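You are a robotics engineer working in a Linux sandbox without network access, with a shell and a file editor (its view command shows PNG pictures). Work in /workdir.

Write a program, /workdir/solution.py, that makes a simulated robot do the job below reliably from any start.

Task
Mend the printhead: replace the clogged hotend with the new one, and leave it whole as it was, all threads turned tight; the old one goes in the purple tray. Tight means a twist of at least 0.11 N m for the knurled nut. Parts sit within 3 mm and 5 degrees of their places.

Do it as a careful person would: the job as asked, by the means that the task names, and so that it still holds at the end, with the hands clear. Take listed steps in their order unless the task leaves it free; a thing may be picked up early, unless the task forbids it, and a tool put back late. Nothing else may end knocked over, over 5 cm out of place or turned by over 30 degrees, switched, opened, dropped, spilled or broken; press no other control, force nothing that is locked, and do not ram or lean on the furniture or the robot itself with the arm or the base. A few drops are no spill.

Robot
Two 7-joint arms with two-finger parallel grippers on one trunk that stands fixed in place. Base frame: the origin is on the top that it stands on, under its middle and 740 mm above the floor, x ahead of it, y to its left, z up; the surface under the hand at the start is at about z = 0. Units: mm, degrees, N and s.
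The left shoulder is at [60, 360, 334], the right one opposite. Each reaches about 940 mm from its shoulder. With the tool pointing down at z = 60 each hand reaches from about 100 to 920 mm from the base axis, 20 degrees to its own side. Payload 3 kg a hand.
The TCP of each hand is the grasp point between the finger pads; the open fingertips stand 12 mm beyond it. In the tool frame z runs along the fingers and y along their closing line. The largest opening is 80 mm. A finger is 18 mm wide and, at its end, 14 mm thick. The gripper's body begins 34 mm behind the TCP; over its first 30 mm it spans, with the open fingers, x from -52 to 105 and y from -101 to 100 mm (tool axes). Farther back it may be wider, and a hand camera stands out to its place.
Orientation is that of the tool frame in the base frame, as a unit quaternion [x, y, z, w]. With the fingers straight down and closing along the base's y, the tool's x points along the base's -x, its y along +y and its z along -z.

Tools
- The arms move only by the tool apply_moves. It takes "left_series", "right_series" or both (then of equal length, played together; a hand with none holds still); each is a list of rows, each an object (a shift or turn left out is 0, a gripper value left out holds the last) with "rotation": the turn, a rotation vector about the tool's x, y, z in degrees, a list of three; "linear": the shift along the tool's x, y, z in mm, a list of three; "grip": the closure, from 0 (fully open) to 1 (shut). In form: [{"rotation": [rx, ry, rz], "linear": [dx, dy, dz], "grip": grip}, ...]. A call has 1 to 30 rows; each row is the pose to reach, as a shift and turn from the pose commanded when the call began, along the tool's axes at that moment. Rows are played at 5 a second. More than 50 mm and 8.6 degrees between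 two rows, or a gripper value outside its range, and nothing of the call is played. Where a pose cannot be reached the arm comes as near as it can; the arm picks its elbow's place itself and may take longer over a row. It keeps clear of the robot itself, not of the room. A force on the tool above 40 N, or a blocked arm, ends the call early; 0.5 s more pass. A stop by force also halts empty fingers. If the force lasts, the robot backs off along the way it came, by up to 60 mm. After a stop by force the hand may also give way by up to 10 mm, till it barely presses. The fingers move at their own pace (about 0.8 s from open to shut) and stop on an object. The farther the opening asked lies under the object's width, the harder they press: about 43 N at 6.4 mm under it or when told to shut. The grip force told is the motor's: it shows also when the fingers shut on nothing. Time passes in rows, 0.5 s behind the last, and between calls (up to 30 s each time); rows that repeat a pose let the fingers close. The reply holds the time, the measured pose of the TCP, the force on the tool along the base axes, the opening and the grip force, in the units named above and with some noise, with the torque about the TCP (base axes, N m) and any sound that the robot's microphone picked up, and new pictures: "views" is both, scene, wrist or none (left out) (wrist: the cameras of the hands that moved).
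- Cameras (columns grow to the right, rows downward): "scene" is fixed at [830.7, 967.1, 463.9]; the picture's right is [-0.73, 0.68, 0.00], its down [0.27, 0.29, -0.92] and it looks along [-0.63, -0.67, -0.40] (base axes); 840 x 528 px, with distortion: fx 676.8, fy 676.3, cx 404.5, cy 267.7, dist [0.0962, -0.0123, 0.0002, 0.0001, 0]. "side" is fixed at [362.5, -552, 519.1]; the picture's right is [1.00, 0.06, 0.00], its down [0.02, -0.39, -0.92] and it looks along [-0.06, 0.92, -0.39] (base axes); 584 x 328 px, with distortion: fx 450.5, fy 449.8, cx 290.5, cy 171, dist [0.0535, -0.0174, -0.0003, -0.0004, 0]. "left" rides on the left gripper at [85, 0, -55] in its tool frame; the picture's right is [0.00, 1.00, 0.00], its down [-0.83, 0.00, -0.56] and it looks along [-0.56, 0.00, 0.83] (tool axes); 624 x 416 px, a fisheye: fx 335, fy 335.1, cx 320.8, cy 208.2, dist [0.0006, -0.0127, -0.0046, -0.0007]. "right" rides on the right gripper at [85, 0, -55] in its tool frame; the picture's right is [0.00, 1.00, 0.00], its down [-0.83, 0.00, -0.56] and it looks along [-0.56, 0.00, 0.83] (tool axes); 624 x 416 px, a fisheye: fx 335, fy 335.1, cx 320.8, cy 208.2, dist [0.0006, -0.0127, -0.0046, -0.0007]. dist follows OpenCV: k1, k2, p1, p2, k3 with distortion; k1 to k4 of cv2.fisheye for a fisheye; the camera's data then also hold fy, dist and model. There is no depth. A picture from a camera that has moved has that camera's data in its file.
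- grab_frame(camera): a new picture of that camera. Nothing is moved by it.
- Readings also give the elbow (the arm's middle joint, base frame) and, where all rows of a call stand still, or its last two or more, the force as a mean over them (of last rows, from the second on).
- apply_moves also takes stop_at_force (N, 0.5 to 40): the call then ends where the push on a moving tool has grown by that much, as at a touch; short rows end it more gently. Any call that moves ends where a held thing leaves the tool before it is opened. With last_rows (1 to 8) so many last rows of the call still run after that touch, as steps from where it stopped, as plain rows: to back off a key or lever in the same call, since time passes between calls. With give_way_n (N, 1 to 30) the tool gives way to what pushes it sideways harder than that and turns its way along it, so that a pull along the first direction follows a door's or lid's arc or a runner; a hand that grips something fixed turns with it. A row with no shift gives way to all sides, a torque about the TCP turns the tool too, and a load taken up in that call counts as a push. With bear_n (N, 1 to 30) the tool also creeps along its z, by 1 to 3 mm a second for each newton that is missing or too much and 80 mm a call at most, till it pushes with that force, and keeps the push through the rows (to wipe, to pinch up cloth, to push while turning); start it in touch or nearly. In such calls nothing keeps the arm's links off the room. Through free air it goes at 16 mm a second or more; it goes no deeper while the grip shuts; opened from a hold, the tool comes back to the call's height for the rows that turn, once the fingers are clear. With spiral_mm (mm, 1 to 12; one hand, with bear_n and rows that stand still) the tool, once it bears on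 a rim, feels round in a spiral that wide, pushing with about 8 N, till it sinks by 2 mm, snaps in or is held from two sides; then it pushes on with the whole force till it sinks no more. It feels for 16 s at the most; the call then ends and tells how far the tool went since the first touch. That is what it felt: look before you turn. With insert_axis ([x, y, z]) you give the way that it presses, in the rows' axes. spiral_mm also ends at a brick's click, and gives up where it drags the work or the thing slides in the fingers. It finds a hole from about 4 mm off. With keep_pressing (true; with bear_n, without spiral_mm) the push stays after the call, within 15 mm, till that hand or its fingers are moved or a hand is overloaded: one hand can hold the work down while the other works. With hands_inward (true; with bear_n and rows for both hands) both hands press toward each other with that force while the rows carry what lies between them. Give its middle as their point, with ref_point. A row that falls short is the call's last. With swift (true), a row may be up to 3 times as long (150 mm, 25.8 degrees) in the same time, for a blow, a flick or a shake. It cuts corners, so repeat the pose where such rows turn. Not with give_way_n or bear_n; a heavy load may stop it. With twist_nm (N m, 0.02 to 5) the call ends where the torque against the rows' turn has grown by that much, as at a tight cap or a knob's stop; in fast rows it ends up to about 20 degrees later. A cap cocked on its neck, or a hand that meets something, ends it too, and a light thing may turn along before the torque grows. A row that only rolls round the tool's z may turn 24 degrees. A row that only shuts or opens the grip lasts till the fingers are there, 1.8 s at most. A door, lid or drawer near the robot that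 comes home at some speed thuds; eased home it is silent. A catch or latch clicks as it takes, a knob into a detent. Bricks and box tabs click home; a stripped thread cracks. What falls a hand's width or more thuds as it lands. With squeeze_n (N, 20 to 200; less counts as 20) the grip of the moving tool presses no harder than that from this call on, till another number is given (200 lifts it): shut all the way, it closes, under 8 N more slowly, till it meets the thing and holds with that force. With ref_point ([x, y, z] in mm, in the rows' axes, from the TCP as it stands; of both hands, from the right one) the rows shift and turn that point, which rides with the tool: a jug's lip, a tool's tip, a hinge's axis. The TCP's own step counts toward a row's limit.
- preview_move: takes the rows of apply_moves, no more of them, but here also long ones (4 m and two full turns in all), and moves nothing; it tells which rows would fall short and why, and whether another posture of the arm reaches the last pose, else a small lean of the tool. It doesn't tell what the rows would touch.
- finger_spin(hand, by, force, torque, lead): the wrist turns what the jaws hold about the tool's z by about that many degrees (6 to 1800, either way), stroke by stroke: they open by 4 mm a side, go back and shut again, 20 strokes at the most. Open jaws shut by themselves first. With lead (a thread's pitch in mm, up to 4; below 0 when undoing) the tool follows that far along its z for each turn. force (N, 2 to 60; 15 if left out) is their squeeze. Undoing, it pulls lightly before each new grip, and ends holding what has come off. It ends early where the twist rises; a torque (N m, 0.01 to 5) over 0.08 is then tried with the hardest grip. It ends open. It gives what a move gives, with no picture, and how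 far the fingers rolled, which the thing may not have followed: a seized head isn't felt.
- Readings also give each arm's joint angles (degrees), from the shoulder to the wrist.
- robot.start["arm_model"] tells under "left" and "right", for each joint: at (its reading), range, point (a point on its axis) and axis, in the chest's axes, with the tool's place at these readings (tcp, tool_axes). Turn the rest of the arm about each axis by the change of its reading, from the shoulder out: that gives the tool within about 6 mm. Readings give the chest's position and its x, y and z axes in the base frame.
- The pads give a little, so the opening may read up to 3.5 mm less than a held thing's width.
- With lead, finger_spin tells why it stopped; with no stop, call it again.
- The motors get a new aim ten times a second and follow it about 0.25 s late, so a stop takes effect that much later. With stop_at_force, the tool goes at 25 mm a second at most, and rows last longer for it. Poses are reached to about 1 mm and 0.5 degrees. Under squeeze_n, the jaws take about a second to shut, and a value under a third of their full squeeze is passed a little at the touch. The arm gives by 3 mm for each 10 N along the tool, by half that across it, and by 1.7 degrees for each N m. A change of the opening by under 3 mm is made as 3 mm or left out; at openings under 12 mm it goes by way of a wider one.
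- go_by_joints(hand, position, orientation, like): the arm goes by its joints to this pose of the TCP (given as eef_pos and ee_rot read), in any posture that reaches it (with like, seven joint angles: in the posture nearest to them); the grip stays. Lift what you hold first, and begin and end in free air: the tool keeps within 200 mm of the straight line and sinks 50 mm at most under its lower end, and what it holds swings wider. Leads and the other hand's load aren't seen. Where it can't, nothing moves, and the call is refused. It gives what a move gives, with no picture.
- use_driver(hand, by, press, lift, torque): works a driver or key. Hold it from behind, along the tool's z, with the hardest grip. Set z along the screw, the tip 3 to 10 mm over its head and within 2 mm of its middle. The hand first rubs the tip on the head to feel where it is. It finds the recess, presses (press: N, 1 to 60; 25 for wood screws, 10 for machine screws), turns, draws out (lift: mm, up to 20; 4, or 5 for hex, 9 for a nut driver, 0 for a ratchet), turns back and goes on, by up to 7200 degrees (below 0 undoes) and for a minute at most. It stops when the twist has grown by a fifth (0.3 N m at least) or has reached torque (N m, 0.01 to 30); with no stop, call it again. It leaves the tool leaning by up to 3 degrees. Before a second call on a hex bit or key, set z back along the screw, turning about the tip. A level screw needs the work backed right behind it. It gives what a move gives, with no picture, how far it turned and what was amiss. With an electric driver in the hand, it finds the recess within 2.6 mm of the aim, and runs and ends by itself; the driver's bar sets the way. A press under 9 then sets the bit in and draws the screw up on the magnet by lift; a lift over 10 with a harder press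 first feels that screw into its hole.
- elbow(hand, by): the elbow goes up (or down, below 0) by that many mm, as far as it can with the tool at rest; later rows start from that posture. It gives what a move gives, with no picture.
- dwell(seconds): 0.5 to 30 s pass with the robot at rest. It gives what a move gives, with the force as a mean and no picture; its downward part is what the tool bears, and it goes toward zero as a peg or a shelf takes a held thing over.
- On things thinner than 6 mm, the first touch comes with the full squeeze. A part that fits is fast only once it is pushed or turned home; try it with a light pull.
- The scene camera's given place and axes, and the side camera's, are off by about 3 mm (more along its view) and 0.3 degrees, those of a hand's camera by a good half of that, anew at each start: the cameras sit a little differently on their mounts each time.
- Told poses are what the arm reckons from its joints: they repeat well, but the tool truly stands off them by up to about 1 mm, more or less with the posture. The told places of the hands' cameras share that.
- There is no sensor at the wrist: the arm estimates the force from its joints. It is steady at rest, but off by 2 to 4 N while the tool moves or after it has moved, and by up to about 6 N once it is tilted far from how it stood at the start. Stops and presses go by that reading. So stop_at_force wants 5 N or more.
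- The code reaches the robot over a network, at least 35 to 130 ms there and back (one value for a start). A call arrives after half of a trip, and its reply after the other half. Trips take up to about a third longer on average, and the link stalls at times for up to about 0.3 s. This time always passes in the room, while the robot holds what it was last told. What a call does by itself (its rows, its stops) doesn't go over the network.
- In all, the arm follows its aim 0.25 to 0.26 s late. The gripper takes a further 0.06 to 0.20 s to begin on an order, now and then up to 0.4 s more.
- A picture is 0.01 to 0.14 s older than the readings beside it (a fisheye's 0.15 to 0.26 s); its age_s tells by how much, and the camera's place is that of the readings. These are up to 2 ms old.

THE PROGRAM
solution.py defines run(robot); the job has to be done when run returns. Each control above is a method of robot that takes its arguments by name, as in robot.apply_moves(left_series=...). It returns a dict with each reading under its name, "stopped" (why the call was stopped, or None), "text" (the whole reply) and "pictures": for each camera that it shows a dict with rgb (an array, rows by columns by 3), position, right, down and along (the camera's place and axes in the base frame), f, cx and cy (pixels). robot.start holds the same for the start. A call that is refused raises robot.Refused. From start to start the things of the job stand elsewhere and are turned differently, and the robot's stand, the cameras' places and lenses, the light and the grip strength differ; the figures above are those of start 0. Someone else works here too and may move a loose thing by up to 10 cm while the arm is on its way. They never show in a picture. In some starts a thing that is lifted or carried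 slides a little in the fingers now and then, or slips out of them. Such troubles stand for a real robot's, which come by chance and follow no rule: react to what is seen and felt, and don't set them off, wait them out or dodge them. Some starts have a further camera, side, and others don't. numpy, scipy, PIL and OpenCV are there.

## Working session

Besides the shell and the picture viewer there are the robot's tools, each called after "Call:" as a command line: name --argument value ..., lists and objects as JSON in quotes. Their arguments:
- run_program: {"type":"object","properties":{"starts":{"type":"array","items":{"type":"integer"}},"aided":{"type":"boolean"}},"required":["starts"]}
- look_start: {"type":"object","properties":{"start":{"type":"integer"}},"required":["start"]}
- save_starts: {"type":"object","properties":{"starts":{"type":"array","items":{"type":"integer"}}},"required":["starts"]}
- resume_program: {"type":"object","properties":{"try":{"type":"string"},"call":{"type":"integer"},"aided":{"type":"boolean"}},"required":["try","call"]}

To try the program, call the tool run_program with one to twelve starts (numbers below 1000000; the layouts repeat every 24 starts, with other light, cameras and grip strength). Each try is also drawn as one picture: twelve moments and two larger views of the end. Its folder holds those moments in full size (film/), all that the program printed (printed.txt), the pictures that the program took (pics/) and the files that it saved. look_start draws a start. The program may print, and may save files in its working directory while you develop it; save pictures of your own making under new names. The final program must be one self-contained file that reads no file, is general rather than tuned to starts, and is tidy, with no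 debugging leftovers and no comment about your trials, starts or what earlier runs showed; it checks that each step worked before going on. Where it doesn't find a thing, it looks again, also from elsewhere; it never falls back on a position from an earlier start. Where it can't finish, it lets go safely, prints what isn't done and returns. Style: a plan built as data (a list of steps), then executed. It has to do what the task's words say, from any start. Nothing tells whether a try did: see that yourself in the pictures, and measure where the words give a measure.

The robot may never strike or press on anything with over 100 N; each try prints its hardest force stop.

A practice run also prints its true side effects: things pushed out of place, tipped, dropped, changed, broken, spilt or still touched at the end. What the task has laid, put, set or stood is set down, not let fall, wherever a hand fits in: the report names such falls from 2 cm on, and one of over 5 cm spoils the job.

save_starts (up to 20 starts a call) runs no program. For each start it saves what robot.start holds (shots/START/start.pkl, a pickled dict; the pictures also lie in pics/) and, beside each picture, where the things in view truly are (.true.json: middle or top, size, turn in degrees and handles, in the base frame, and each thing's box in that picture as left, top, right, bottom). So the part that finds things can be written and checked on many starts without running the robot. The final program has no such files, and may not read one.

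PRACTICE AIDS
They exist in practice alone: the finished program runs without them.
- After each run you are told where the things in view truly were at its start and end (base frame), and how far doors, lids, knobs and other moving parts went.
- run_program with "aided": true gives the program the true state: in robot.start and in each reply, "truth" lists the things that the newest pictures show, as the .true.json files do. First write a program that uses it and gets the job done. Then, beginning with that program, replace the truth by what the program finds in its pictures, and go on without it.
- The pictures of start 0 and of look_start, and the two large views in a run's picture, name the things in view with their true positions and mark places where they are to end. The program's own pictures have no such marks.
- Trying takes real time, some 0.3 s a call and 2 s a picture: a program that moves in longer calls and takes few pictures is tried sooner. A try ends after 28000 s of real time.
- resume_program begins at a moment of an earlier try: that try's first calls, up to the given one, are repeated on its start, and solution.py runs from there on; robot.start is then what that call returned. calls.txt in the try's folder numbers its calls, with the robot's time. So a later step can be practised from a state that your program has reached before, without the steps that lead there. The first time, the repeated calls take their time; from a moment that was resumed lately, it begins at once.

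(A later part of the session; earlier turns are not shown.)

View /tmp/m.png

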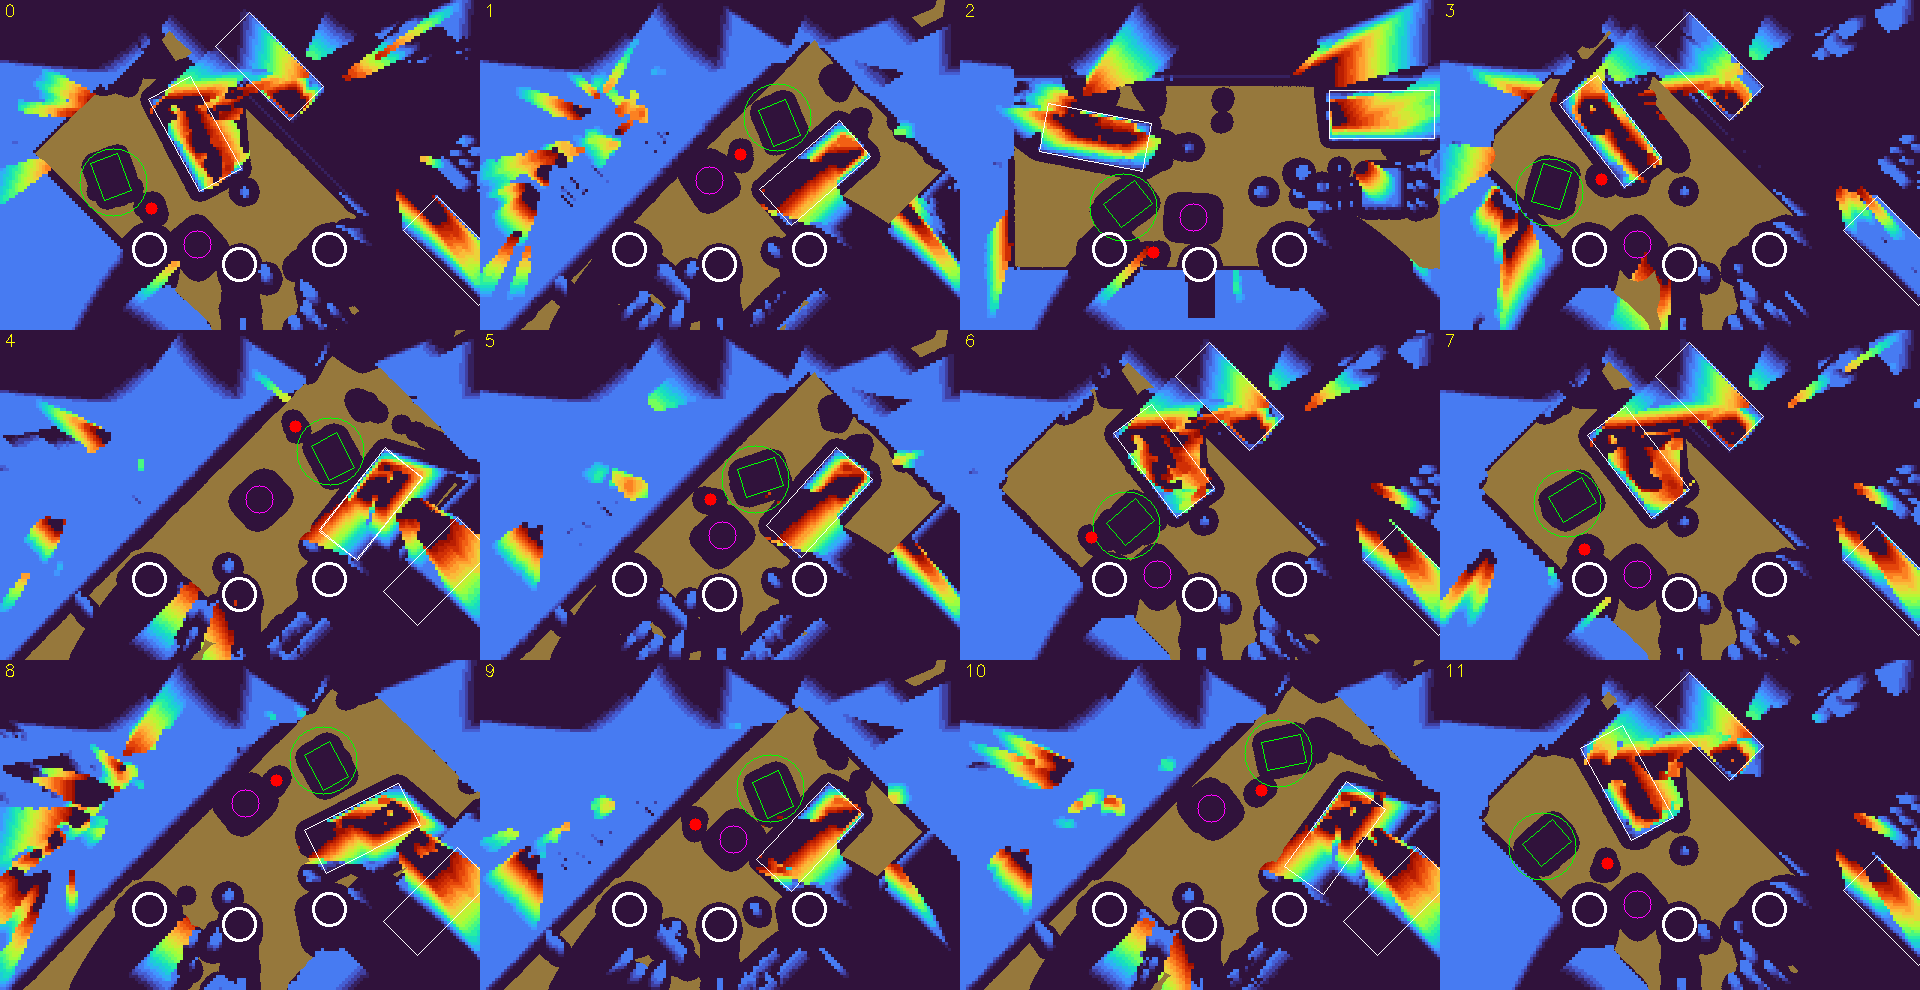

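```bash
cd /workdir && ls && ls src dev runs && cat src/a_geometry.py src/b_shapes.py src/c_things.py
```

```text
__pycache__
dev
pics
runs
shots
solution.py
src
start0
dev:
b1.py
b2.py
b3.py
base.py
c1.py
c2.py
c3.py
c4.py
c5.py
cal.py
cam.py
e1.py
e10.py
e2.py
e3.py
e4.py
e5.py
e6.py
e7.py
e8.py
e9.py
fit0.py
k1.py
k2.py
kin.py
lay.py
lg.py
lib.py
m1.py
mk.sh
mont.py
r1.py
r2.py
r3.py
rect.py
s1.py
shots.py
xb.py

runs:
003_start0
004_start4
005_start0
005_start1
005_start12
005_start16
005_start18
005_start2
005_start20
005_start3
005_start5
005_start6
005_start7
005_start8
006_start28
006_start4
006_start52
006_start76
007_start28
007_start4
007_start52
007_start76
008_start1
008_start25
008_start49
008_start73
009_start100
009_start101
009_start102
009_start103
009_start104
009_start105
009_start106
009_start107
009_start96
009_start97
009_start98
009_start99
010_start108
010_start109
010_start110
010_start111
010_start112
010_start113
010_start114
010_start115
010_start116
010_start117
010_start118
010_start119
011_start4
012_start4
013_start4

src:
a_geometry.py
b_shapes.py
c_things.py
d_vision.py
e_kinematics.py
f_room.py
"""Replace the clogged hotend of a printhead and put the head together again.

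Units are mm, degrees and N. A pose is a 4 x 4 matrix in the base frame. Each thing has its own
frame, with the origin under its middle; on the head, +y points from the nozzle to the motor.
"""
import itertools
import re

import cv2
import numpy as np
from numpy.linalg import inv, norm
from scipy import ndimage
from scipy.spatial.transform import Rotation


class Trouble(Exception):
    """A step has not worked."""


# ------------------------------------------------------------------------------------ geometry

UP = np.array([0., 0., 1.])


def pose(x=0., y=0., z=0., rx=0., ry=0., rz=0.):
    """A shift and a rotation vector as a matrix."""
    matrix = np.eye(4)
    matrix[:3, :3] = Rotation.from_rotvec([rx, ry, rz], degrees=True).as_matrix()
    matrix[:3, 3] = x, y, z
    return matrix


def motion(start, end):
    """The shift and the rotation vector from one pose to another, in the axes of the first."""
    step = inv(start) @ end
    return np.r_[step[:3, 3], Rotation.from_matrix(step[:3, :3]).as_rotvec(degrees=True)]


def carry(matrix, points):
    return np.asarray(points, float) @ matrix[:3, :3].T + matrix[:3, 3]


def unit(vectors):
    return vectors / (norm(vectors, axis=-1, keepdims=True) + 1e-12)


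def dot(a, b):
    return (a * b).sum(-1)


def circle(degrees):
    return np.stack([np.cos(np.radians(degrees)), np.sin(np.radians(degrees))], -1)


def yaw_of(matrix):
    return np.degrees(np.arctan2(-matrix[0, 1], matrix[1, 1]))


def wrap(degrees, period=360.):
    return (degrees + period / 2) % period - period / 2


# -------------------------------------------------------------------------------------- shapes

class Solid:
    """A prism with rounded corners, so a box or a cylinder, that stands on the z axis of `frame`.

    `edges` names those of its edges that show well in a picture: t(op), b(ottom) and s(ides).
    """

    def __init__(self, colour, half_x, half_y, corner, bottom, top, frame, edges):
        self.colour, self.frame, self.edges = colour, frame, edges
        self.core, self.corner = np.array([half_x, half_y]) - corner, corner
        self.bottom, self.top = bottom, top
        outward = circle(np.arange(2.5, 360, 5))
        self.rim = np.sign(outward) * self.core + corner * outward

    def placed(self, frame):
        return Solid(self.colour, *(self.core + self.corner), self.corner, self.bottom, self.top,
                     frame @ self.frame, self.edges)

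    def distance(self, points):
        """Signed distance of points from the surface."""
        local = carry(inv(self.frame), points)
        side = np.abs(local[..., :2]) - self.core
        side = norm(np.maximum(side, 0), axis=-1) + np.minimum(side.max(-1), 0) - self.corner
        end = np.maximum(self.bottom - local[..., 2], local[..., 2] - self.top)
        return np.hypot(np.maximum(side, 0), np.maximum(end, 0)) + np.minimum(np.maximum(side, end), 0)

    def slabs(self):
        """Pairs of parallel planes, just under the surface: normal, low and high offset."""
        outward = circle(np.arange(0, 180, 22.5))
        reach = np.abs(outward) @ self.core + .98 * self.corner - .2
        normals = np.r_[np.c_[outward, 0 * reach], [UP]] @ self.frame[:3, :3].T
        shift = normals @ self.frame[:3, 3]
        return np.c_[normals, np.r_[-reach, self.bottom + .2] + shift, np.r_[reach, self.top - .2] + shift]

    def end_edges(self):
        """Points on the two end faces' outlines, each with its direction."""
        loop = np.r_[self.rim, self.rim[:1]]
        run = np.r_[0, np.cumsum(norm(np.diff(loop, axis=0), axis=1))]
        count = 2 * int(np.clip(run[-1] / 5.5, 8, 32))
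        at = (np.arange(count) + .25) / count * run[-1]
        points = np.c_[np.interp(at, run, loop[:, 0]), np.interp(at, run, loop[:, 1])]
        along = np.c_[unit(np.diff(loop, axis=0))[np.searchsorted(run, at) - 1], 0 * at]
        return [np.c_[carry(self.frame, np.c_[points, z + 0 * at]), along @ self.frame[:3, :3].T]
                for key, z in (('t', self.top), ('b', self.bottom)) if key in self.edges]

    def side_edges(self, eye):
        """Points on the two lines where the side wall ends as seen from `eye`."""
        eye = carry(inv(self.frame), eye)[:2]
        rays = self.rim - eye
        bearing = np.arctan2(rays @ [eye[1], -eye[0]], -rays @ eye)
        count = int(np.clip((self.top - self.bottom) / 3, 1, 8))
        heights = self.bottom + (np.arange(count) + .5) / count * (self.top - self.bottom)
        points = [[*self.rim[k], z] for k in (bearing.argmin(), bearing.argmax()) for z in heights]
        return np.c_[carry(self.frame, points), np.tile(self.frame[:3, 2], (len(points), 1))]


def box(colour, half_x, y0, y1, bottom, top, x=0., corner=0., edges='tbs'):
    return Solid(colour, half_x, (y1 - y0) / 2, corner, bottom, top, pose(x, (y0 + y1) / 2), edges)


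def post(colour, radius, bottom, top, x=0., y=0., edges='tbs'):
    return Solid(colour, radius, radius, radius, bottom, top, pose(x, y), edges)


def ring(radius, z, x=0., y=0., colour=None):
    """The rim of a hole or of a flat mark."""
    return post(colour, radius, z - .41, z, x, y, 't')


def barrel(colour, radius, y0, y1, edges='tbs'):
    """A cylinder on the axis of a hotend."""
    return Solid(colour, radius, radius, radius, y0, y1, pose(z=11, rx=-90), edges)


class Shape:
    """Solids that belong together, and further lines that are drawn on them."""

    def __init__(self, solids, lines=np.zeros((0, 6))):
        self.solids, self.lines = solids, lines
        self.slabs = np.array([solid.slabs() for solid in solids if solid.top - solid.bottom > .5])
        self.fixed_edges = np.vstack([lines] + [edge for solid in solids for edge in solid.end_edges()])

    def joined(self, other, frame):
        lines = np.c_[carry(frame, other.lines[:, :3]), other.lines[:, 3:] @ frame[:3, :3].T]
        return Shape(self.solids + [solid.placed(frame) for solid in other.solids], np.r_[self.lines, lines])

    def distance(self, points):
        return np.min([solid.distance(points) for solid in self.solids if solid.top - solid.bottom > .5], 0)

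    def hides(self, points, eye):
        normals = self.slabs[..., :3]
        start, slope = normals @ points.T, normals @ (eye - points).T + 1e-9
        low, high = (self.slabs[..., 3:4] - start) / slope, (self.slabs[..., 4:] - start) / slope
        enter, leave = np.minimum(low, high).max(1), np.maximum(low, high).min(1)
        return (np.maximum(enter, 0) < np.minimum(leave, 1)).any(0)

    def edges(self, eye):
        """The edge points that are seen from `eye`, each with its direction."""
        edges = np.vstack([self.fixed_edges] + [s.side_edges(eye) for s in self.solids if 's' in s.edges])
        return edges[~self.hides(edges[:, :3], eye)]


# -------------------------------------------------------------------------------------- things

STUDS = ((-20, 20), (20, -20))
STUD_TOP = 101


def polyline(corners, count):
    corners = np.array(corners, float)
    return np.array([[*(a + share * (b - a)), *unit(b - a)]
                     for a, b in zip(corners, corners[1:]) for share in (np.arange(count) + .5) / count])


def carriage_shape():
    solids = [box('dark', 57.7, -53.7, 101.7, 0, 13, corner=8.5, edges='tb'),
              box('green', 30.5, -32, 92, 24, 31, edges=''),
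              box('green', 26, -32, -14, 31, 45, edges=''), box('green', 26, 14, 26, 31, 45, edges=''),
              box('pale', 21, 45, 87, 31, 66, corner=5.3, edges='t'), ring(8.87, 66, y=66), ring(5.5, 66, y=66)]
    solids += [ring(2.57, 67, x, 66 + y) for x in (-15.46, 15.46) for y in (-15.46, 15.46)]
    return Shape(solids + [post(None, 2, 45, STUD_TOP, x, y, '') for x, y in STUDS])


def plate_shape(colour, half, height, rings=(), lines=np.zeros((0, 6))):
    holes = [ring(2.28, height, x, y) for x in (-20, 20) for y in (-20, 20)]
    return Shape([box(colour, half, -half, half, 0, height, corner=3.1), *holes, *rings], lines)


def honeycomb():
    cells = [8.59 * np.array([a + b / 2, .866 * b]) for a in range(-2, 3) for b in range(-2, 3) if abs(a + b) < 3]
    return np.array([[*(cell + 3.25 * n), 7.9, -n[1], n[0], 0] for cell in cells for n in circle(np.arange(0, 360, 60))])


def bridge_shape(colour, front, gap, arch, horns=()):
    """A bar on two legs, with a hole through each leg."""
    solids = [box(colour, 26, front, 6, arch, 13.7, edges='ts'), ring(2.39, 13.7, -20), ring(2.39, 13.7, 20)]
    solids += [box(colour, (26 - gap) / 2, front, 6, 0, arch, x=side * (26 + gap) / 2, edges='bs') for side in (-1, 1)]
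    lines = [polyline([(-gap, y, arch), (gap, y, arch)], 6) for y in (front, 6)]
    lines += [polyline([(side * x, y, 10.8) for x, y in horns], 2) for side in (-1, 1) if horns]
    return Shape(solids, np.vstack(lines))


def hotend_shape(colour):
    return Shape([box(colour, 9.4, -27.4, -16.2, 0, 22, corner=.8), barrel('steel', 10.7, -12.4, 12.6),
                  barrel('steel', 7, 12.6, 16.8, 'ts'), barrel('steel', 6, 16.8, 23.9, 's'),
                  barrel('steel', 8, 23.9, 27.8)])


class Thing:
    """A thing of the job, and where it is known to be."""

    def __init__(self, name, shape, period=360, width=0., grip=(0., 13.5), seat=None):
        self.name, self.shape, self.period, self.width, self.seat = name, shape, period, width, seat
        self.grip = grip
        self.place = None


def make_things():
    nut = Shape([post('brass', 8.65, 3, 11.85), post(None, 5, 0, 3, edges=''), ring(2.15, 11.85)])
    things = [
        Thing('carriage', carriage_shape()),
        Thing('tray', Shape([box('purple', 70, -55, 55, 0, 28, corner=12)]), 180),
        Thing('new hotend', hotend_shape('red'), 360, 22, (0, 21), pose(0, .7, 34)),
        Thing('old hotend', hotend_shape('black'), 360, 22, (0, 21), pose(0, .7, 34)),
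        Thing('clamp', bridge_shape('blue', -6, 9, 8.25), 180, 52, (0, 17.5), pose(0, 20, 45)),
        Thing('duct', bridge_shape('orange', -16, 11.7, 11.6, ((25.5, -16), (15.7, -23.8), (7.3, -23.8), (11.7, -16))),
              360, 52, (-3, 17.5), pose(0, -20, 45)),
        Thing('shroud', plate_shape('green', 26.45, 9.5, [ring(19, 9.5, colour='wood')]), 90, 53, seat=pose(z=59)),
        Thing('fan', plate_shape('black', 24.85, 14.65, [ring(23.5, 14.65), ring(9.1, 14.6, colour='brass')]), 90, 50,
              seat=pose(z=69)),
        Thing('grille', plate_shape('pale', 25, 7.9, lines=honeycomb()), 180, 50, seat=pose(z=84)),
        Thing('rear nut', nut, 1, 18, seat=pose(*STUDS[0], 92)),
        Thing('front nut', nut, 1, 18, seat=pose(*STUDS[1], 92)),
    ]
    return {thing.name: thing for thing in things}
```

```bash
cd /workdir && cat src/d_vision.py src/e_kinematics.py src/f_room.py
```

```text
# -------------------------------------------------------------------------------------- vision

CAMERA = pose(85, 0, -55, rz=90) @ pose(rx=-34.2)

# Log red over green, log green over blue and log brightness, each less that of the wooden top:
# the usual value and its spread.
COLOURS = {
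    'wood': ((0, -.01, -.1), (.045, .08, .5)),
    'pale': ((-.12, -.18, -.1), (.05, .06, .5)),
    'steel': ((-.15, -.29, -.5), (.06, .08, .45)),
    'dark': ((-.18, -.32, -1.2), (.07, .09, .45)),
    'black': ((-.14, -.28, -1.85), (.09, .12, .55)),
    'green': ((-.26, -.14, -.85), (.08, .1, .5)),
    'brass': ((.09, .6, -.5), (.1, .22, .65)),
    'blue': ((-.57, -.87, -.6), (.17, .22, .6)),
    'orange': ((.5, .5, -.5), (.16, .24, .6)),
    'red': ((.76, -.05, -.75), (.2, .17, .6)),
    'purple': ((.28, -1.1, -.6), (.19, .3, .6)),
}


def gripper(opening):
    """Fingers and palm in the tool frame."""
    solids = [box(None, 24, -103, 103, -100, -33)]
    for side in (-1, 1):
        for half_x, inner, outer, back, front in ((11, 1.5, 17, -9, 14), (13, 2, 32, -40, -8)):
            solids.append(box(None, half_x, *sorted(side * (opening / 2 + np.array([inner, outer]))), back, front))
    return Shape(solids)


class View:
    """One picture of a hand camera, with the pose of the tool that took it."""

    def __init__(self, picture, tcp, opening, mount):
        self.picture, self.mount = picture, mount
        self.tool = pose(*tcp)
        self.tool[:3, :3] = np.array([picture['right'], picture['down'], picture['along']]).T @ CAMERA[:3, :3].T
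        self.image = cv2.GaussianBlur(picture['rgb'].astype(np.float32), (0, 0), .6)
        self.blinds = [(gripper(opening), self.tool)]
        logs = np.log(cv2.GaussianBlur(self.image, (0, 0), .8) + 8)
        self.tones = np.dstack([logs[..., 0] - logs[..., 1], logs[..., 1] - logs[..., 2], logs.mean(2)])
        some = self.tones[::3, ::3].reshape(-1, 3)
        wood = some[((some > (.07, .2, 4.5)) & (some < (.27, .46, 6))).all(1)]
        self.tones -= np.median(wood, axis=0) if len(wood) > .02 * len(some) else (.15, .32, 4.9)

    @property
    def eye(self):
        return (self.tool @ self.mount)[:3, 3]

    def project(self, points, correction=np.eye(4)):
        local = carry(inv(self.tool @ self.mount @ correction), points)
        radius = np.hypot(local[..., 0], local[..., 1]) + 1e-9
        angle = np.minimum(np.arctan2(radius, local[..., 2]), 1.3)
        bent = angle * np.polyval([*self.picture['dist'][::-1], 1], angle * angle) / radius
        p = self.picture
        return local[..., :2] * bent[..., None] * [p['f'], p['fy']] + [p['cx'], p['cy']]

    def shows(self, points):
        pixels = self.project(points)
        seen = ((pixels > 5) & (pixels < np.array(self.image.shape[1::-1]) - 6)).all(-1)
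        for shape, place in self.blinds:
            seen &= ~shape.hides(carry(inv(place), points), carry(inv(place), self.eye))
        return seen

    def likeness(self, colour):
        usual, spread = np.array(COLOURS[colour], np.float32)
        return np.exp(-.35 * (((self.tones - usual) / spread) ** 2).sum(2))

    def spread_out(self, image, grid):
        """The image's values where a grid of points shows in it, and how well each point is seen."""
        rows, columns = image.shape
        clear = np.ones((rows, columns), np.float32)
        clear[int(.69 * rows):] = 0
        pixels = self.project(grid).astype(np.float32)
        values, seen = (cv2.remap(layer, pixels[..., 0], pixels[..., 1], cv2.INTER_LINEAR) for layer in (image, clear))
        rays = self.eye - grid
        return values, seen * np.maximum(rays[..., 2], 0) ** 2 / dot(rays, rays) ** 2

    def contrast(self, pixels, normals, offsets):
        """How fast the colour changes along each normal, at offsets half a pixel apart."""
        steps = np.r_[offsets[0] - .5, offsets, offsets[-1] + .5]
        profile = 0
        for aside in (-.7, 0, .7):
            at = (pixels + aside * normals[:, ::-1] * [1, -1])[:, None] + steps[:, None] * normals[:, None]
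            at = at.astype(np.float32)
            profile = profile + cv2.remap(self.image, at[..., 0], at[..., 1], cv2.INTER_CUBIC) / 3
        return norm(profile[:, 2:] - profile[:, :-2], axis=2)


def sight(view, shape, place, free):
    """Where the shape's edges should show, their normals, and how they move with each unknown."""
    edges = shape.edges(carry(inv(place), view.eye))
    edges = edges[view.shows(carry(place, edges[:, :3]))]
    points = carry(place, edges[:, :3])
    pixels = view.project(points)
    normals = unit(view.project(carry(place, edges[:, :3] + .2 * edges[:, 3:])) - pixels)[:, ::-1] * [1, -1]
    slopes = []
    for k in free:
        nudge = pose(*np.eye(6)[k % 6] * .01)
        moved = view.project(carry(place @ nudge, edges[:, :3])) if k < 6 else view.project(points, nudge)
        slopes.append(dot(moved - pixels, normals) / .01)
    return pixels, normals, np.array(slopes).T


def snap(views, shape, guess, spans):
    """The pose within `spans` of the guess at which most edges meet a contrast, and its score."""
    free = np.flatnonzero(spans)
    total, count, trials = 0, 0, None
    for view in views:
        pixels, normals, slopes = sight(view, shape, guess, free)
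        if len(pixels) < 10:
            continue
        if trials is None:
            travel = np.percentile(np.abs(slopes), 80, axis=0) * np.array(spans)[free]
            trials = np.array(list(itertools.product(*(
                np.linspace(-span, span, 2 * int(np.clip(far / 1.3, 1, 11)) + 1)
                for span, far in zip(np.array(spans)[free], travel)))), np.float32)
        reach = int(np.abs(slopes).max(0) @ np.array(spans)[free]) + 6
        contrast = np.sqrt(view.contrast(pixels, normals, np.arange(-reach, reach + .1, .5)))
        ridge = ndimage.gaussian_filter1d(contrast, 1) - ndimage.gaussian_filter1d(contrast, 7)
        index = np.rint(2 * (trials @ slopes.T.astype(np.float32) + reach)).astype(int)
        total = total + np.minimum(ridge, 1.5)[np.arange(len(pixels)), index].sum(1)
        count += len(pixels)
    if not count:
        return guess, 0.
    step = np.zeros(6)
    step[free] = trials[total.argmax()]
    return guess @ pose(*step), total.max() / count


def fit(views, shape, guess, slack):
    """Lay the shape's edges on those in the pictures; returns the pose and the share that agrees.

    `slack` is how far each of the pose's six numbers may be off the guess; with six more numbers,
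    the camera's place on its mount is found as well.
    """
    slack = np.array(slack, float)
    free = np.flatnonzero(slack)
    place, moved, share = guess, np.zeros(len(free)), 0.
    for reach in (3.5, 2.5, 2, 1.5, 1.5):
        offsets = np.arange(-reach - .5, reach + .6, .5)
        slopes, misses, strengths = [], [], []
        for view in views:
            pixels, normals, slope = sight(view, shape, place, free)
            if len(pixels) < 10:
                continue
            contrast = view.contrast(pixels, normals, offsets)
            before, middle, after = contrast[:, :-2], contrast[:, 1:-1], contrast[:, 2:]
            peaks = (middle >= before) * (middle > after) * middle
            best = np.arange(len(pixels)), (peaks * np.exp(-.8 * (offsets[1:-1] / reach) ** 2)).argmax(1)
            bend = np.minimum((before - 2 * middle + after)[best], -1e-6)
            slopes.append(slope)
            misses.append(offsets[1:-1][best[1]] + np.clip(.25 * (before - after)[best] / bend, -.25, .25))
            strengths.append(np.clip((peaks[best] - 3) / 10, 0, 1))
        if not slopes:
            return guess, 0.
        slope, miss, strength = np.vstack(slopes), np.hstack(misses), np.hstack(strengths)
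        change, prior = np.zeros(len(free)), slack[free] ** -2
        for _ in range(8):
            weight = 4 * strength / (1 + (4 * (miss - slope @ change) / reach) ** 2) ** 2
            change = np.linalg.solve(np.diag(prior) + slope.T @ (slope * weight[:, None]),
                                     slope.T @ (weight * miss) - prior * moved)
        moved += change
        step = np.zeros(12)
        step[free] = change
        place = place @ pose(*step[:6])
        for view in views:
            view.mount = view.mount @ pose(*step[6:])
        share = ((np.abs(miss - slope @ change) < .7) & (strength > .15)).mean()
    return place, share


def ground(low, high, step, z=0.):
    """A level grid of points."""
    x, y = np.meshgrid(np.arange(low[0], high[0], step), np.arange(low[1], high[1], step), indexing='ij')
    return np.dstack([x, y, np.full(x.shape, z)])


def colour_marks(shape):
    """Points on top of a shape and round it, grouped by their colour and height."""
    corners = np.vstack([carry(s.frame, np.c_[s.rim, np.full(len(s.rim), z)])
                         for s in shape.solids for z in (s.bottom, s.top)])
    low, high = corners.min(0), corners.max(0)
    step = np.sqrt(np.prod((high - low)[:2])) / 9
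    points = ground(low + step / 2, high, step).reshape(-1, 3)
    owners = [None] * len(points)
    for solid in shape.solids:
        middle = carry(solid.frame, [0, 0, (solid.top + solid.bottom) / 2])
        top = middle[2] + (solid.top - solid.bottom) / 2 * abs(solid.frame[2, 2])
        for k in np.flatnonzero(solid.distance(points + middle * UP) < 0):
            if solid.colour and (owners[k] is None or top >= owners[k][1] - .5):
                owners[k] = solid.colour, round(top)
    marks = {owner: points[[o == owner for o in owners], :2] for owner in set(owners) if owner}
    outward = circle(np.arange(0, 360, 15))
    marks['wood', 4] = (low + high)[:2] / 2 + np.clip(1.4 * outward, -1, 1) * ((high - low)[:2] / 2 + 9)
    return marks


def search(views, shape, low, high, step, period=360):
    """The likeliest places of a shape on the table, by its colours: (score, pose), best first."""
    marks = colour_marks(shape)
    rim = int(max(norm(points, axis=1).max() for points in marks.values()) / step) + 2
    maps = {}
    for colour in {colour for colour, _ in marks}:
        layers = [view.likeness(colour) for view in views]
        for height in (height for other, height in marks if other == colour):
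            grid = ground(np.array(low) - rim * step, np.array(high) + rim * step, step, height)
            values, weights = np.array([v.spread_out(layer, grid) for v, layer in zip(views, layers)]).swapaxes(0, 1)
            maps[colour, height] = ((values * weights).sum(0) / (weights.sum(0) + 1e-9)).astype(np.float32)
    rows, columns = grid.shape[0] - 2 * rim, grid.shape[1] - 2 * rim
    yaws, scores = np.arange(0, period, 10), []
    for yaw in yaws:
        logs = []
        for key, points in marks.items():
            cells = rim + np.rint(points @ pose(rz=yaw)[:2, :2].T / step).astype(int)
            logs.append(np.log(sum(maps[key][i:i + rows, j:j + columns] for i, j in cells) / len(cells) + .03))
        scores.append(np.exp(np.average(logs, axis=0, weights=[len(points) ** .5 for points in marks.values()])))
    scores, turns, found = np.max(scores, 0), np.argmax(scores, 0), []
    for _ in range(3):
        i, j = np.unravel_index(scores.argmax(), scores.shape)
        found.append((scores[i, j], pose(*grid[i + rim, j + rim, :2], rz=yaws[turns[i, j]])))
        scores[max(i - rim, 0):i + rim, max(j - rim, 0):j + rim] = 0
    return found


# ---------------------------------------------------------------------------------- kinematics

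# The right arm; the left one is its mirror image.
SHOULDER = np.array([60., -360., 334.])
MIRROR = {'right': np.array([1., 1., 1.]), 'left': np.array([1., -1., 1.])}
LOWEST, HIGHEST = np.array([[-164, -99, -164, 6, -164, -33, -209], [164, 99, 164, 174, 164, 179, 119.]])
UPPER_ARM, FOREARM, ELBOW_OFFSET, WRIST_OFFSET, HAND_LENGTH = 316, 384, 82.5, 88, 207


def angle_about(axis, start, end):
    return np.degrees(np.arctan2(dot(np.cross(start, end), axis), dot(start, end)))


def postures(hand, tool, step=3.):
    """All joint angles that reach a pose, one row for each step of the last joint and each branch."""
    mirror = MIRROR[hand]
    axes = mirror[:, None] * tool[:3, :3] * mirror
    rolls = np.arange(LOWEST[6], HIGHEST[6], step)
    wrist_branch, shoulder_branch = np.repeat([[1, -1, 1, -1], [1, 1, -1, -1]], len(rolls), 1)[..., None]
    rolls = np.tile(rolls, 4)
    outward = circle(180 - rolls) @ axes[:, :2].T
    sixth = np.cross(outward, axes[:, 2])
    span = mirror * tool[:3, 3] - HAND_LENGTH * axes[:, 2] - WRIST_OFFSET * outward - SHOULDER
    length, span = norm(span, axis=1, keepdims=True), unit(span)
    upper, lower = np.hypot(UPPER_ARM, ELBOW_OFFSET), np.hypot(FOREARM, ELBOW_OFFSET)
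    with np.errstate(invalid='ignore'):
        at_wrist, at_shoulder = (np.arccos((length ** 2 + near ** 2 - far ** 2) / (2 * length * near))
                                 + np.arcsin(ELBOW_OFFSET / near) for near, far in ((lower, upper), (upper, lower)))
        flat = span - dot(span, sixth)[:, None] * sixth
        share = np.cos(at_wrist) / norm(flat, axis=1, keepdims=True)
        fifth = share * unit(flat) + wrist_branch * np.sqrt(1 - share ** 2) * np.cross(sixth, unit(flat))
    fourth = unit(np.cross(span, fifth))
    third = np.cos(at_shoulder) * span + np.sin(at_shoulder) * np.cross(span, fourth)
    second = shoulder_branch * unit(np.cross(UP, third))
    joints = np.c_[angle_about(UP, [0, 1, 0], second), angle_about(second, UP, third),
                   angle_about(third, second, fourth), np.degrees(at_wrist + at_shoulder),
                   angle_about(fifth, fourth, sixth), angle_about(sixth, fifth, axes[:, 2]), rolls]
    return joints[((joints >= LOWEST) & (joints <= HIGHEST)).all(1)]


def skeleton(hand, joints):
    """For rows of joint angles: balls round the elbow and forearm, and the poses of the tool."""
    upper = Rotation.from_euler('ZYZ', joints[:, :3], degrees=True)
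    fore = upper * Rotation.from_euler('Y', joints[:, 3:4], degrees=True)
    bent = fore * Rotation.from_euler('ZY', joints[:, 4:6], degrees=True)
    elbow = SHOULDER + upper.apply([ELBOW_OFFSET, 0, UPPER_ARM])
    wrist = elbow + fore.apply([-ELBOW_OFFSET, 0, FOREARM])
    mirror, across = MIRROR[hand], bent.apply([0, 45, 0])
    balls = [elbow, wrist + across, wrist - across] + [wrist - fore.apply([0, 0, back]) for back in (80, 170, 260)]
    tools = np.tile(np.eye(4), (len(joints), 1, 1))
    tools[:, :3, :3] = mirror[:, None] * (bent * Rotation.from_euler('Z', joints[:, 6:], degrees=True)).as_matrix() * mirror
    tools[:, :3, 3] = mirror * (wrist + bent.apply([-WRIST_OFFSET, 0, HAND_LENGTH]))
    return np.dstack([mirror * np.stack(balls, 1), np.tile([80, 58, 58, 70, 65, 60], (len(joints), 1))]), tools


def hand_balls(opening):
    """Balls (x, y, z, radius) that fill the wrist, palm, camera and fingers, in the tool frame."""
    balls = [(0, 0, -215, 55), (0, 0, -150, 50), (0, 0, -66, 32), (-38, 0, -80, 22), (50, 0, -80, 18), (90, 0, -60, 24)]
    for side in (-1, 1):
        balls += [(0, side * 42, -66, 32), (0, side * 78, -74, 27), (0, side * 84, -52, 20),
                  (0, side * (opening / 2 + 17), -20, 15), (0, side * (opening / 2 + 7), 1, 11)]
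    return np.array(balls, float)


def strain(joints):
    """How awkward each posture is: twisted, or close to the end of a joint's range."""
    room = np.minimum(joints - LOWEST, HIGHEST - joints)
    twist = np.abs(joints[:, 2]) / 60 + np.abs(joints[:, 4]) / 90
    return twist + (np.maximum(1 - room / [20, 20, 20, 10, 12, 8, 30], 0) ** 2).sum(1) * 6


# ---------------------------------------------------------------------------------------- room

def stand():
    """The arms' columns and the mast between them."""
    solids = [post(None, 46, 0, 90), box(None, 85, -32, 32, 85, 125, x=-20),
              Solid(None, 18, 18, 18, 0, 700, pose(0, 3, 100, ry=-10.3), '')]
    for y in (-360, 360):
        solids += [box(None, 113, y - 92, y + 92, 0, 30, x=20, corner=75), post(None, 66, 0, 260, 60, y),
                   post(None, 105, 260, 395, 60, y)]
    return Shape(solids)


def disc(radius):
    return cv2.getStructuringElement(cv2.MORPH_ELLIPSE, (2 * radius + 1, 2 * radius + 1))


class Room:
    """What stands on the table, apart from the things of the job, and where its top is bare."""

    LOW, HIGH, CELL, FINE, TALLEST, CLUTTER = np.array([-260, -960, 0]), np.array([1060, 960, 480]), 12, 4, 280, 45

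    def __init__(self):
        self.stand = stand()
        axes = (np.arange(low, high, self.CELL) for low, high in zip(self.LOW, (*self.HIGH[:2], self.TALLEST)))
        self.voxels = np.stack(np.meshgrid(*axes, indexing='ij'), -1).astype(np.float32) + self.CELL / 2
        self.empty, self.looks, self.cards = np.zeros((3, *self.voxels.shape[:3]), np.float32)
        self.top = ground(self.LOW, self.HIGH, self.FINE)
        self.wood, self.weight = np.zeros((2, *self.top.shape[:2]))
        self.field = self.bare = None

    def add(self, view, solids):
        """Carve away the space in front of the table tops and of the known `solids`."""
        red, green, bright = np.moveaxis(cv2.GaussianBlur(view.tones, (0, 0), .8), 2, 0)
        wood = (np.abs(red) < .075) & (green > -.1) & (green < .2) & (bright > -1.1)
        grey = (np.abs(red + .21) < .045) & (np.abs(green + .35) < .065) & (bright > -.45)
        card = (np.abs(red + .11) < .06) & (np.abs(green + .19) < .1) & ((bright > -.35) | (green > -.16))
        wood, grey, card = (cv2.morphologyEx(mask.astype(np.uint8), cv2.MORPH_OPEN, disc(radius))
                            for mask, radius in ((wood, 2), (grey, 4), (card, 1)))
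        empty = cv2.erode(wood | grey, disc(1))
        for solid in solids + self.stand.solids:
            outline = carry(solid.frame, [(*point, z) for point in solid.rim[::4] for z in (solid.bottom, solid.top)])
            if (carry(inv(view.tool @ view.mount), outline)[:, 2] > 30).all():
                hull = cv2.convexHull(view.project(outline).astype(np.int32))
                cv2.polylines(cv2.fillConvexPoly(empty, hull, 1), [hull], True, 1, 9)
        seen = np.ones_like(empty)
        seen[int(.69 * len(seen)):] = 0
        layers = np.dstack([empty, seen, cv2.morphologyEx(card, cv2.MORPH_CLOSE, disc(12))]) * seen[..., None]
        pixels = view.project(self.voxels).reshape(len(self.voxels), -1, 2).astype(np.float32)
        votes = cv2.remap(layers, pixels, None, cv2.INTER_NEAREST).reshape(self.voxels.shape)
        self.empty, self.looks, self.cards = np.array([self.empty, self.looks, self.cards]) + np.moveaxis(votes, 3, 0)
        values, weight = view.spread_out(wood.astype(np.float32), self.top)
        self.wood, self.weight = self.wood + values * weight, self.weight + weight

    def settle(self):
        """Turn the votes into distances."""
        heights = self.voxels[..., 2]
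        solid = (self.empty == 0) & (self.looks > 0)
        tall = ndimage.binary_opening(solid & (self.cards > .55 * self.looks), np.ones((2, 2, 2)))
        labels = ndimage.label(tall)[0]
        tall &= np.isin(labels, labels[..., 0])
        self.heights = ((tall | (solid & (heights < self.CLUTTER))) * heights).max(2)
        free = self.heights[..., None] < np.arange(self.CELL / 2, self.HIGH[2], self.CELL)
        self.field = (ndimage.distance_transform_edt(free) - .5) * self.CELL
        self.bare = ndimage.distance_transform_edt(self.wood > .6 * self.weight + 1e-12) * self.FINE

    def distance(self, points):
        index = np.moveaxis((points - self.LOW) / self.CELL - .5, -1, 0)
        return ndimage.map_coordinates(self.field, index, order=1, mode='nearest')

    def bare_radius(self, points):
        index = np.moveaxis((points[..., :2] - self.LOW[:2]) / self.FINE, -1, 0)
        return ndimage.map_coordinates(self.bare, index, order=1)
```

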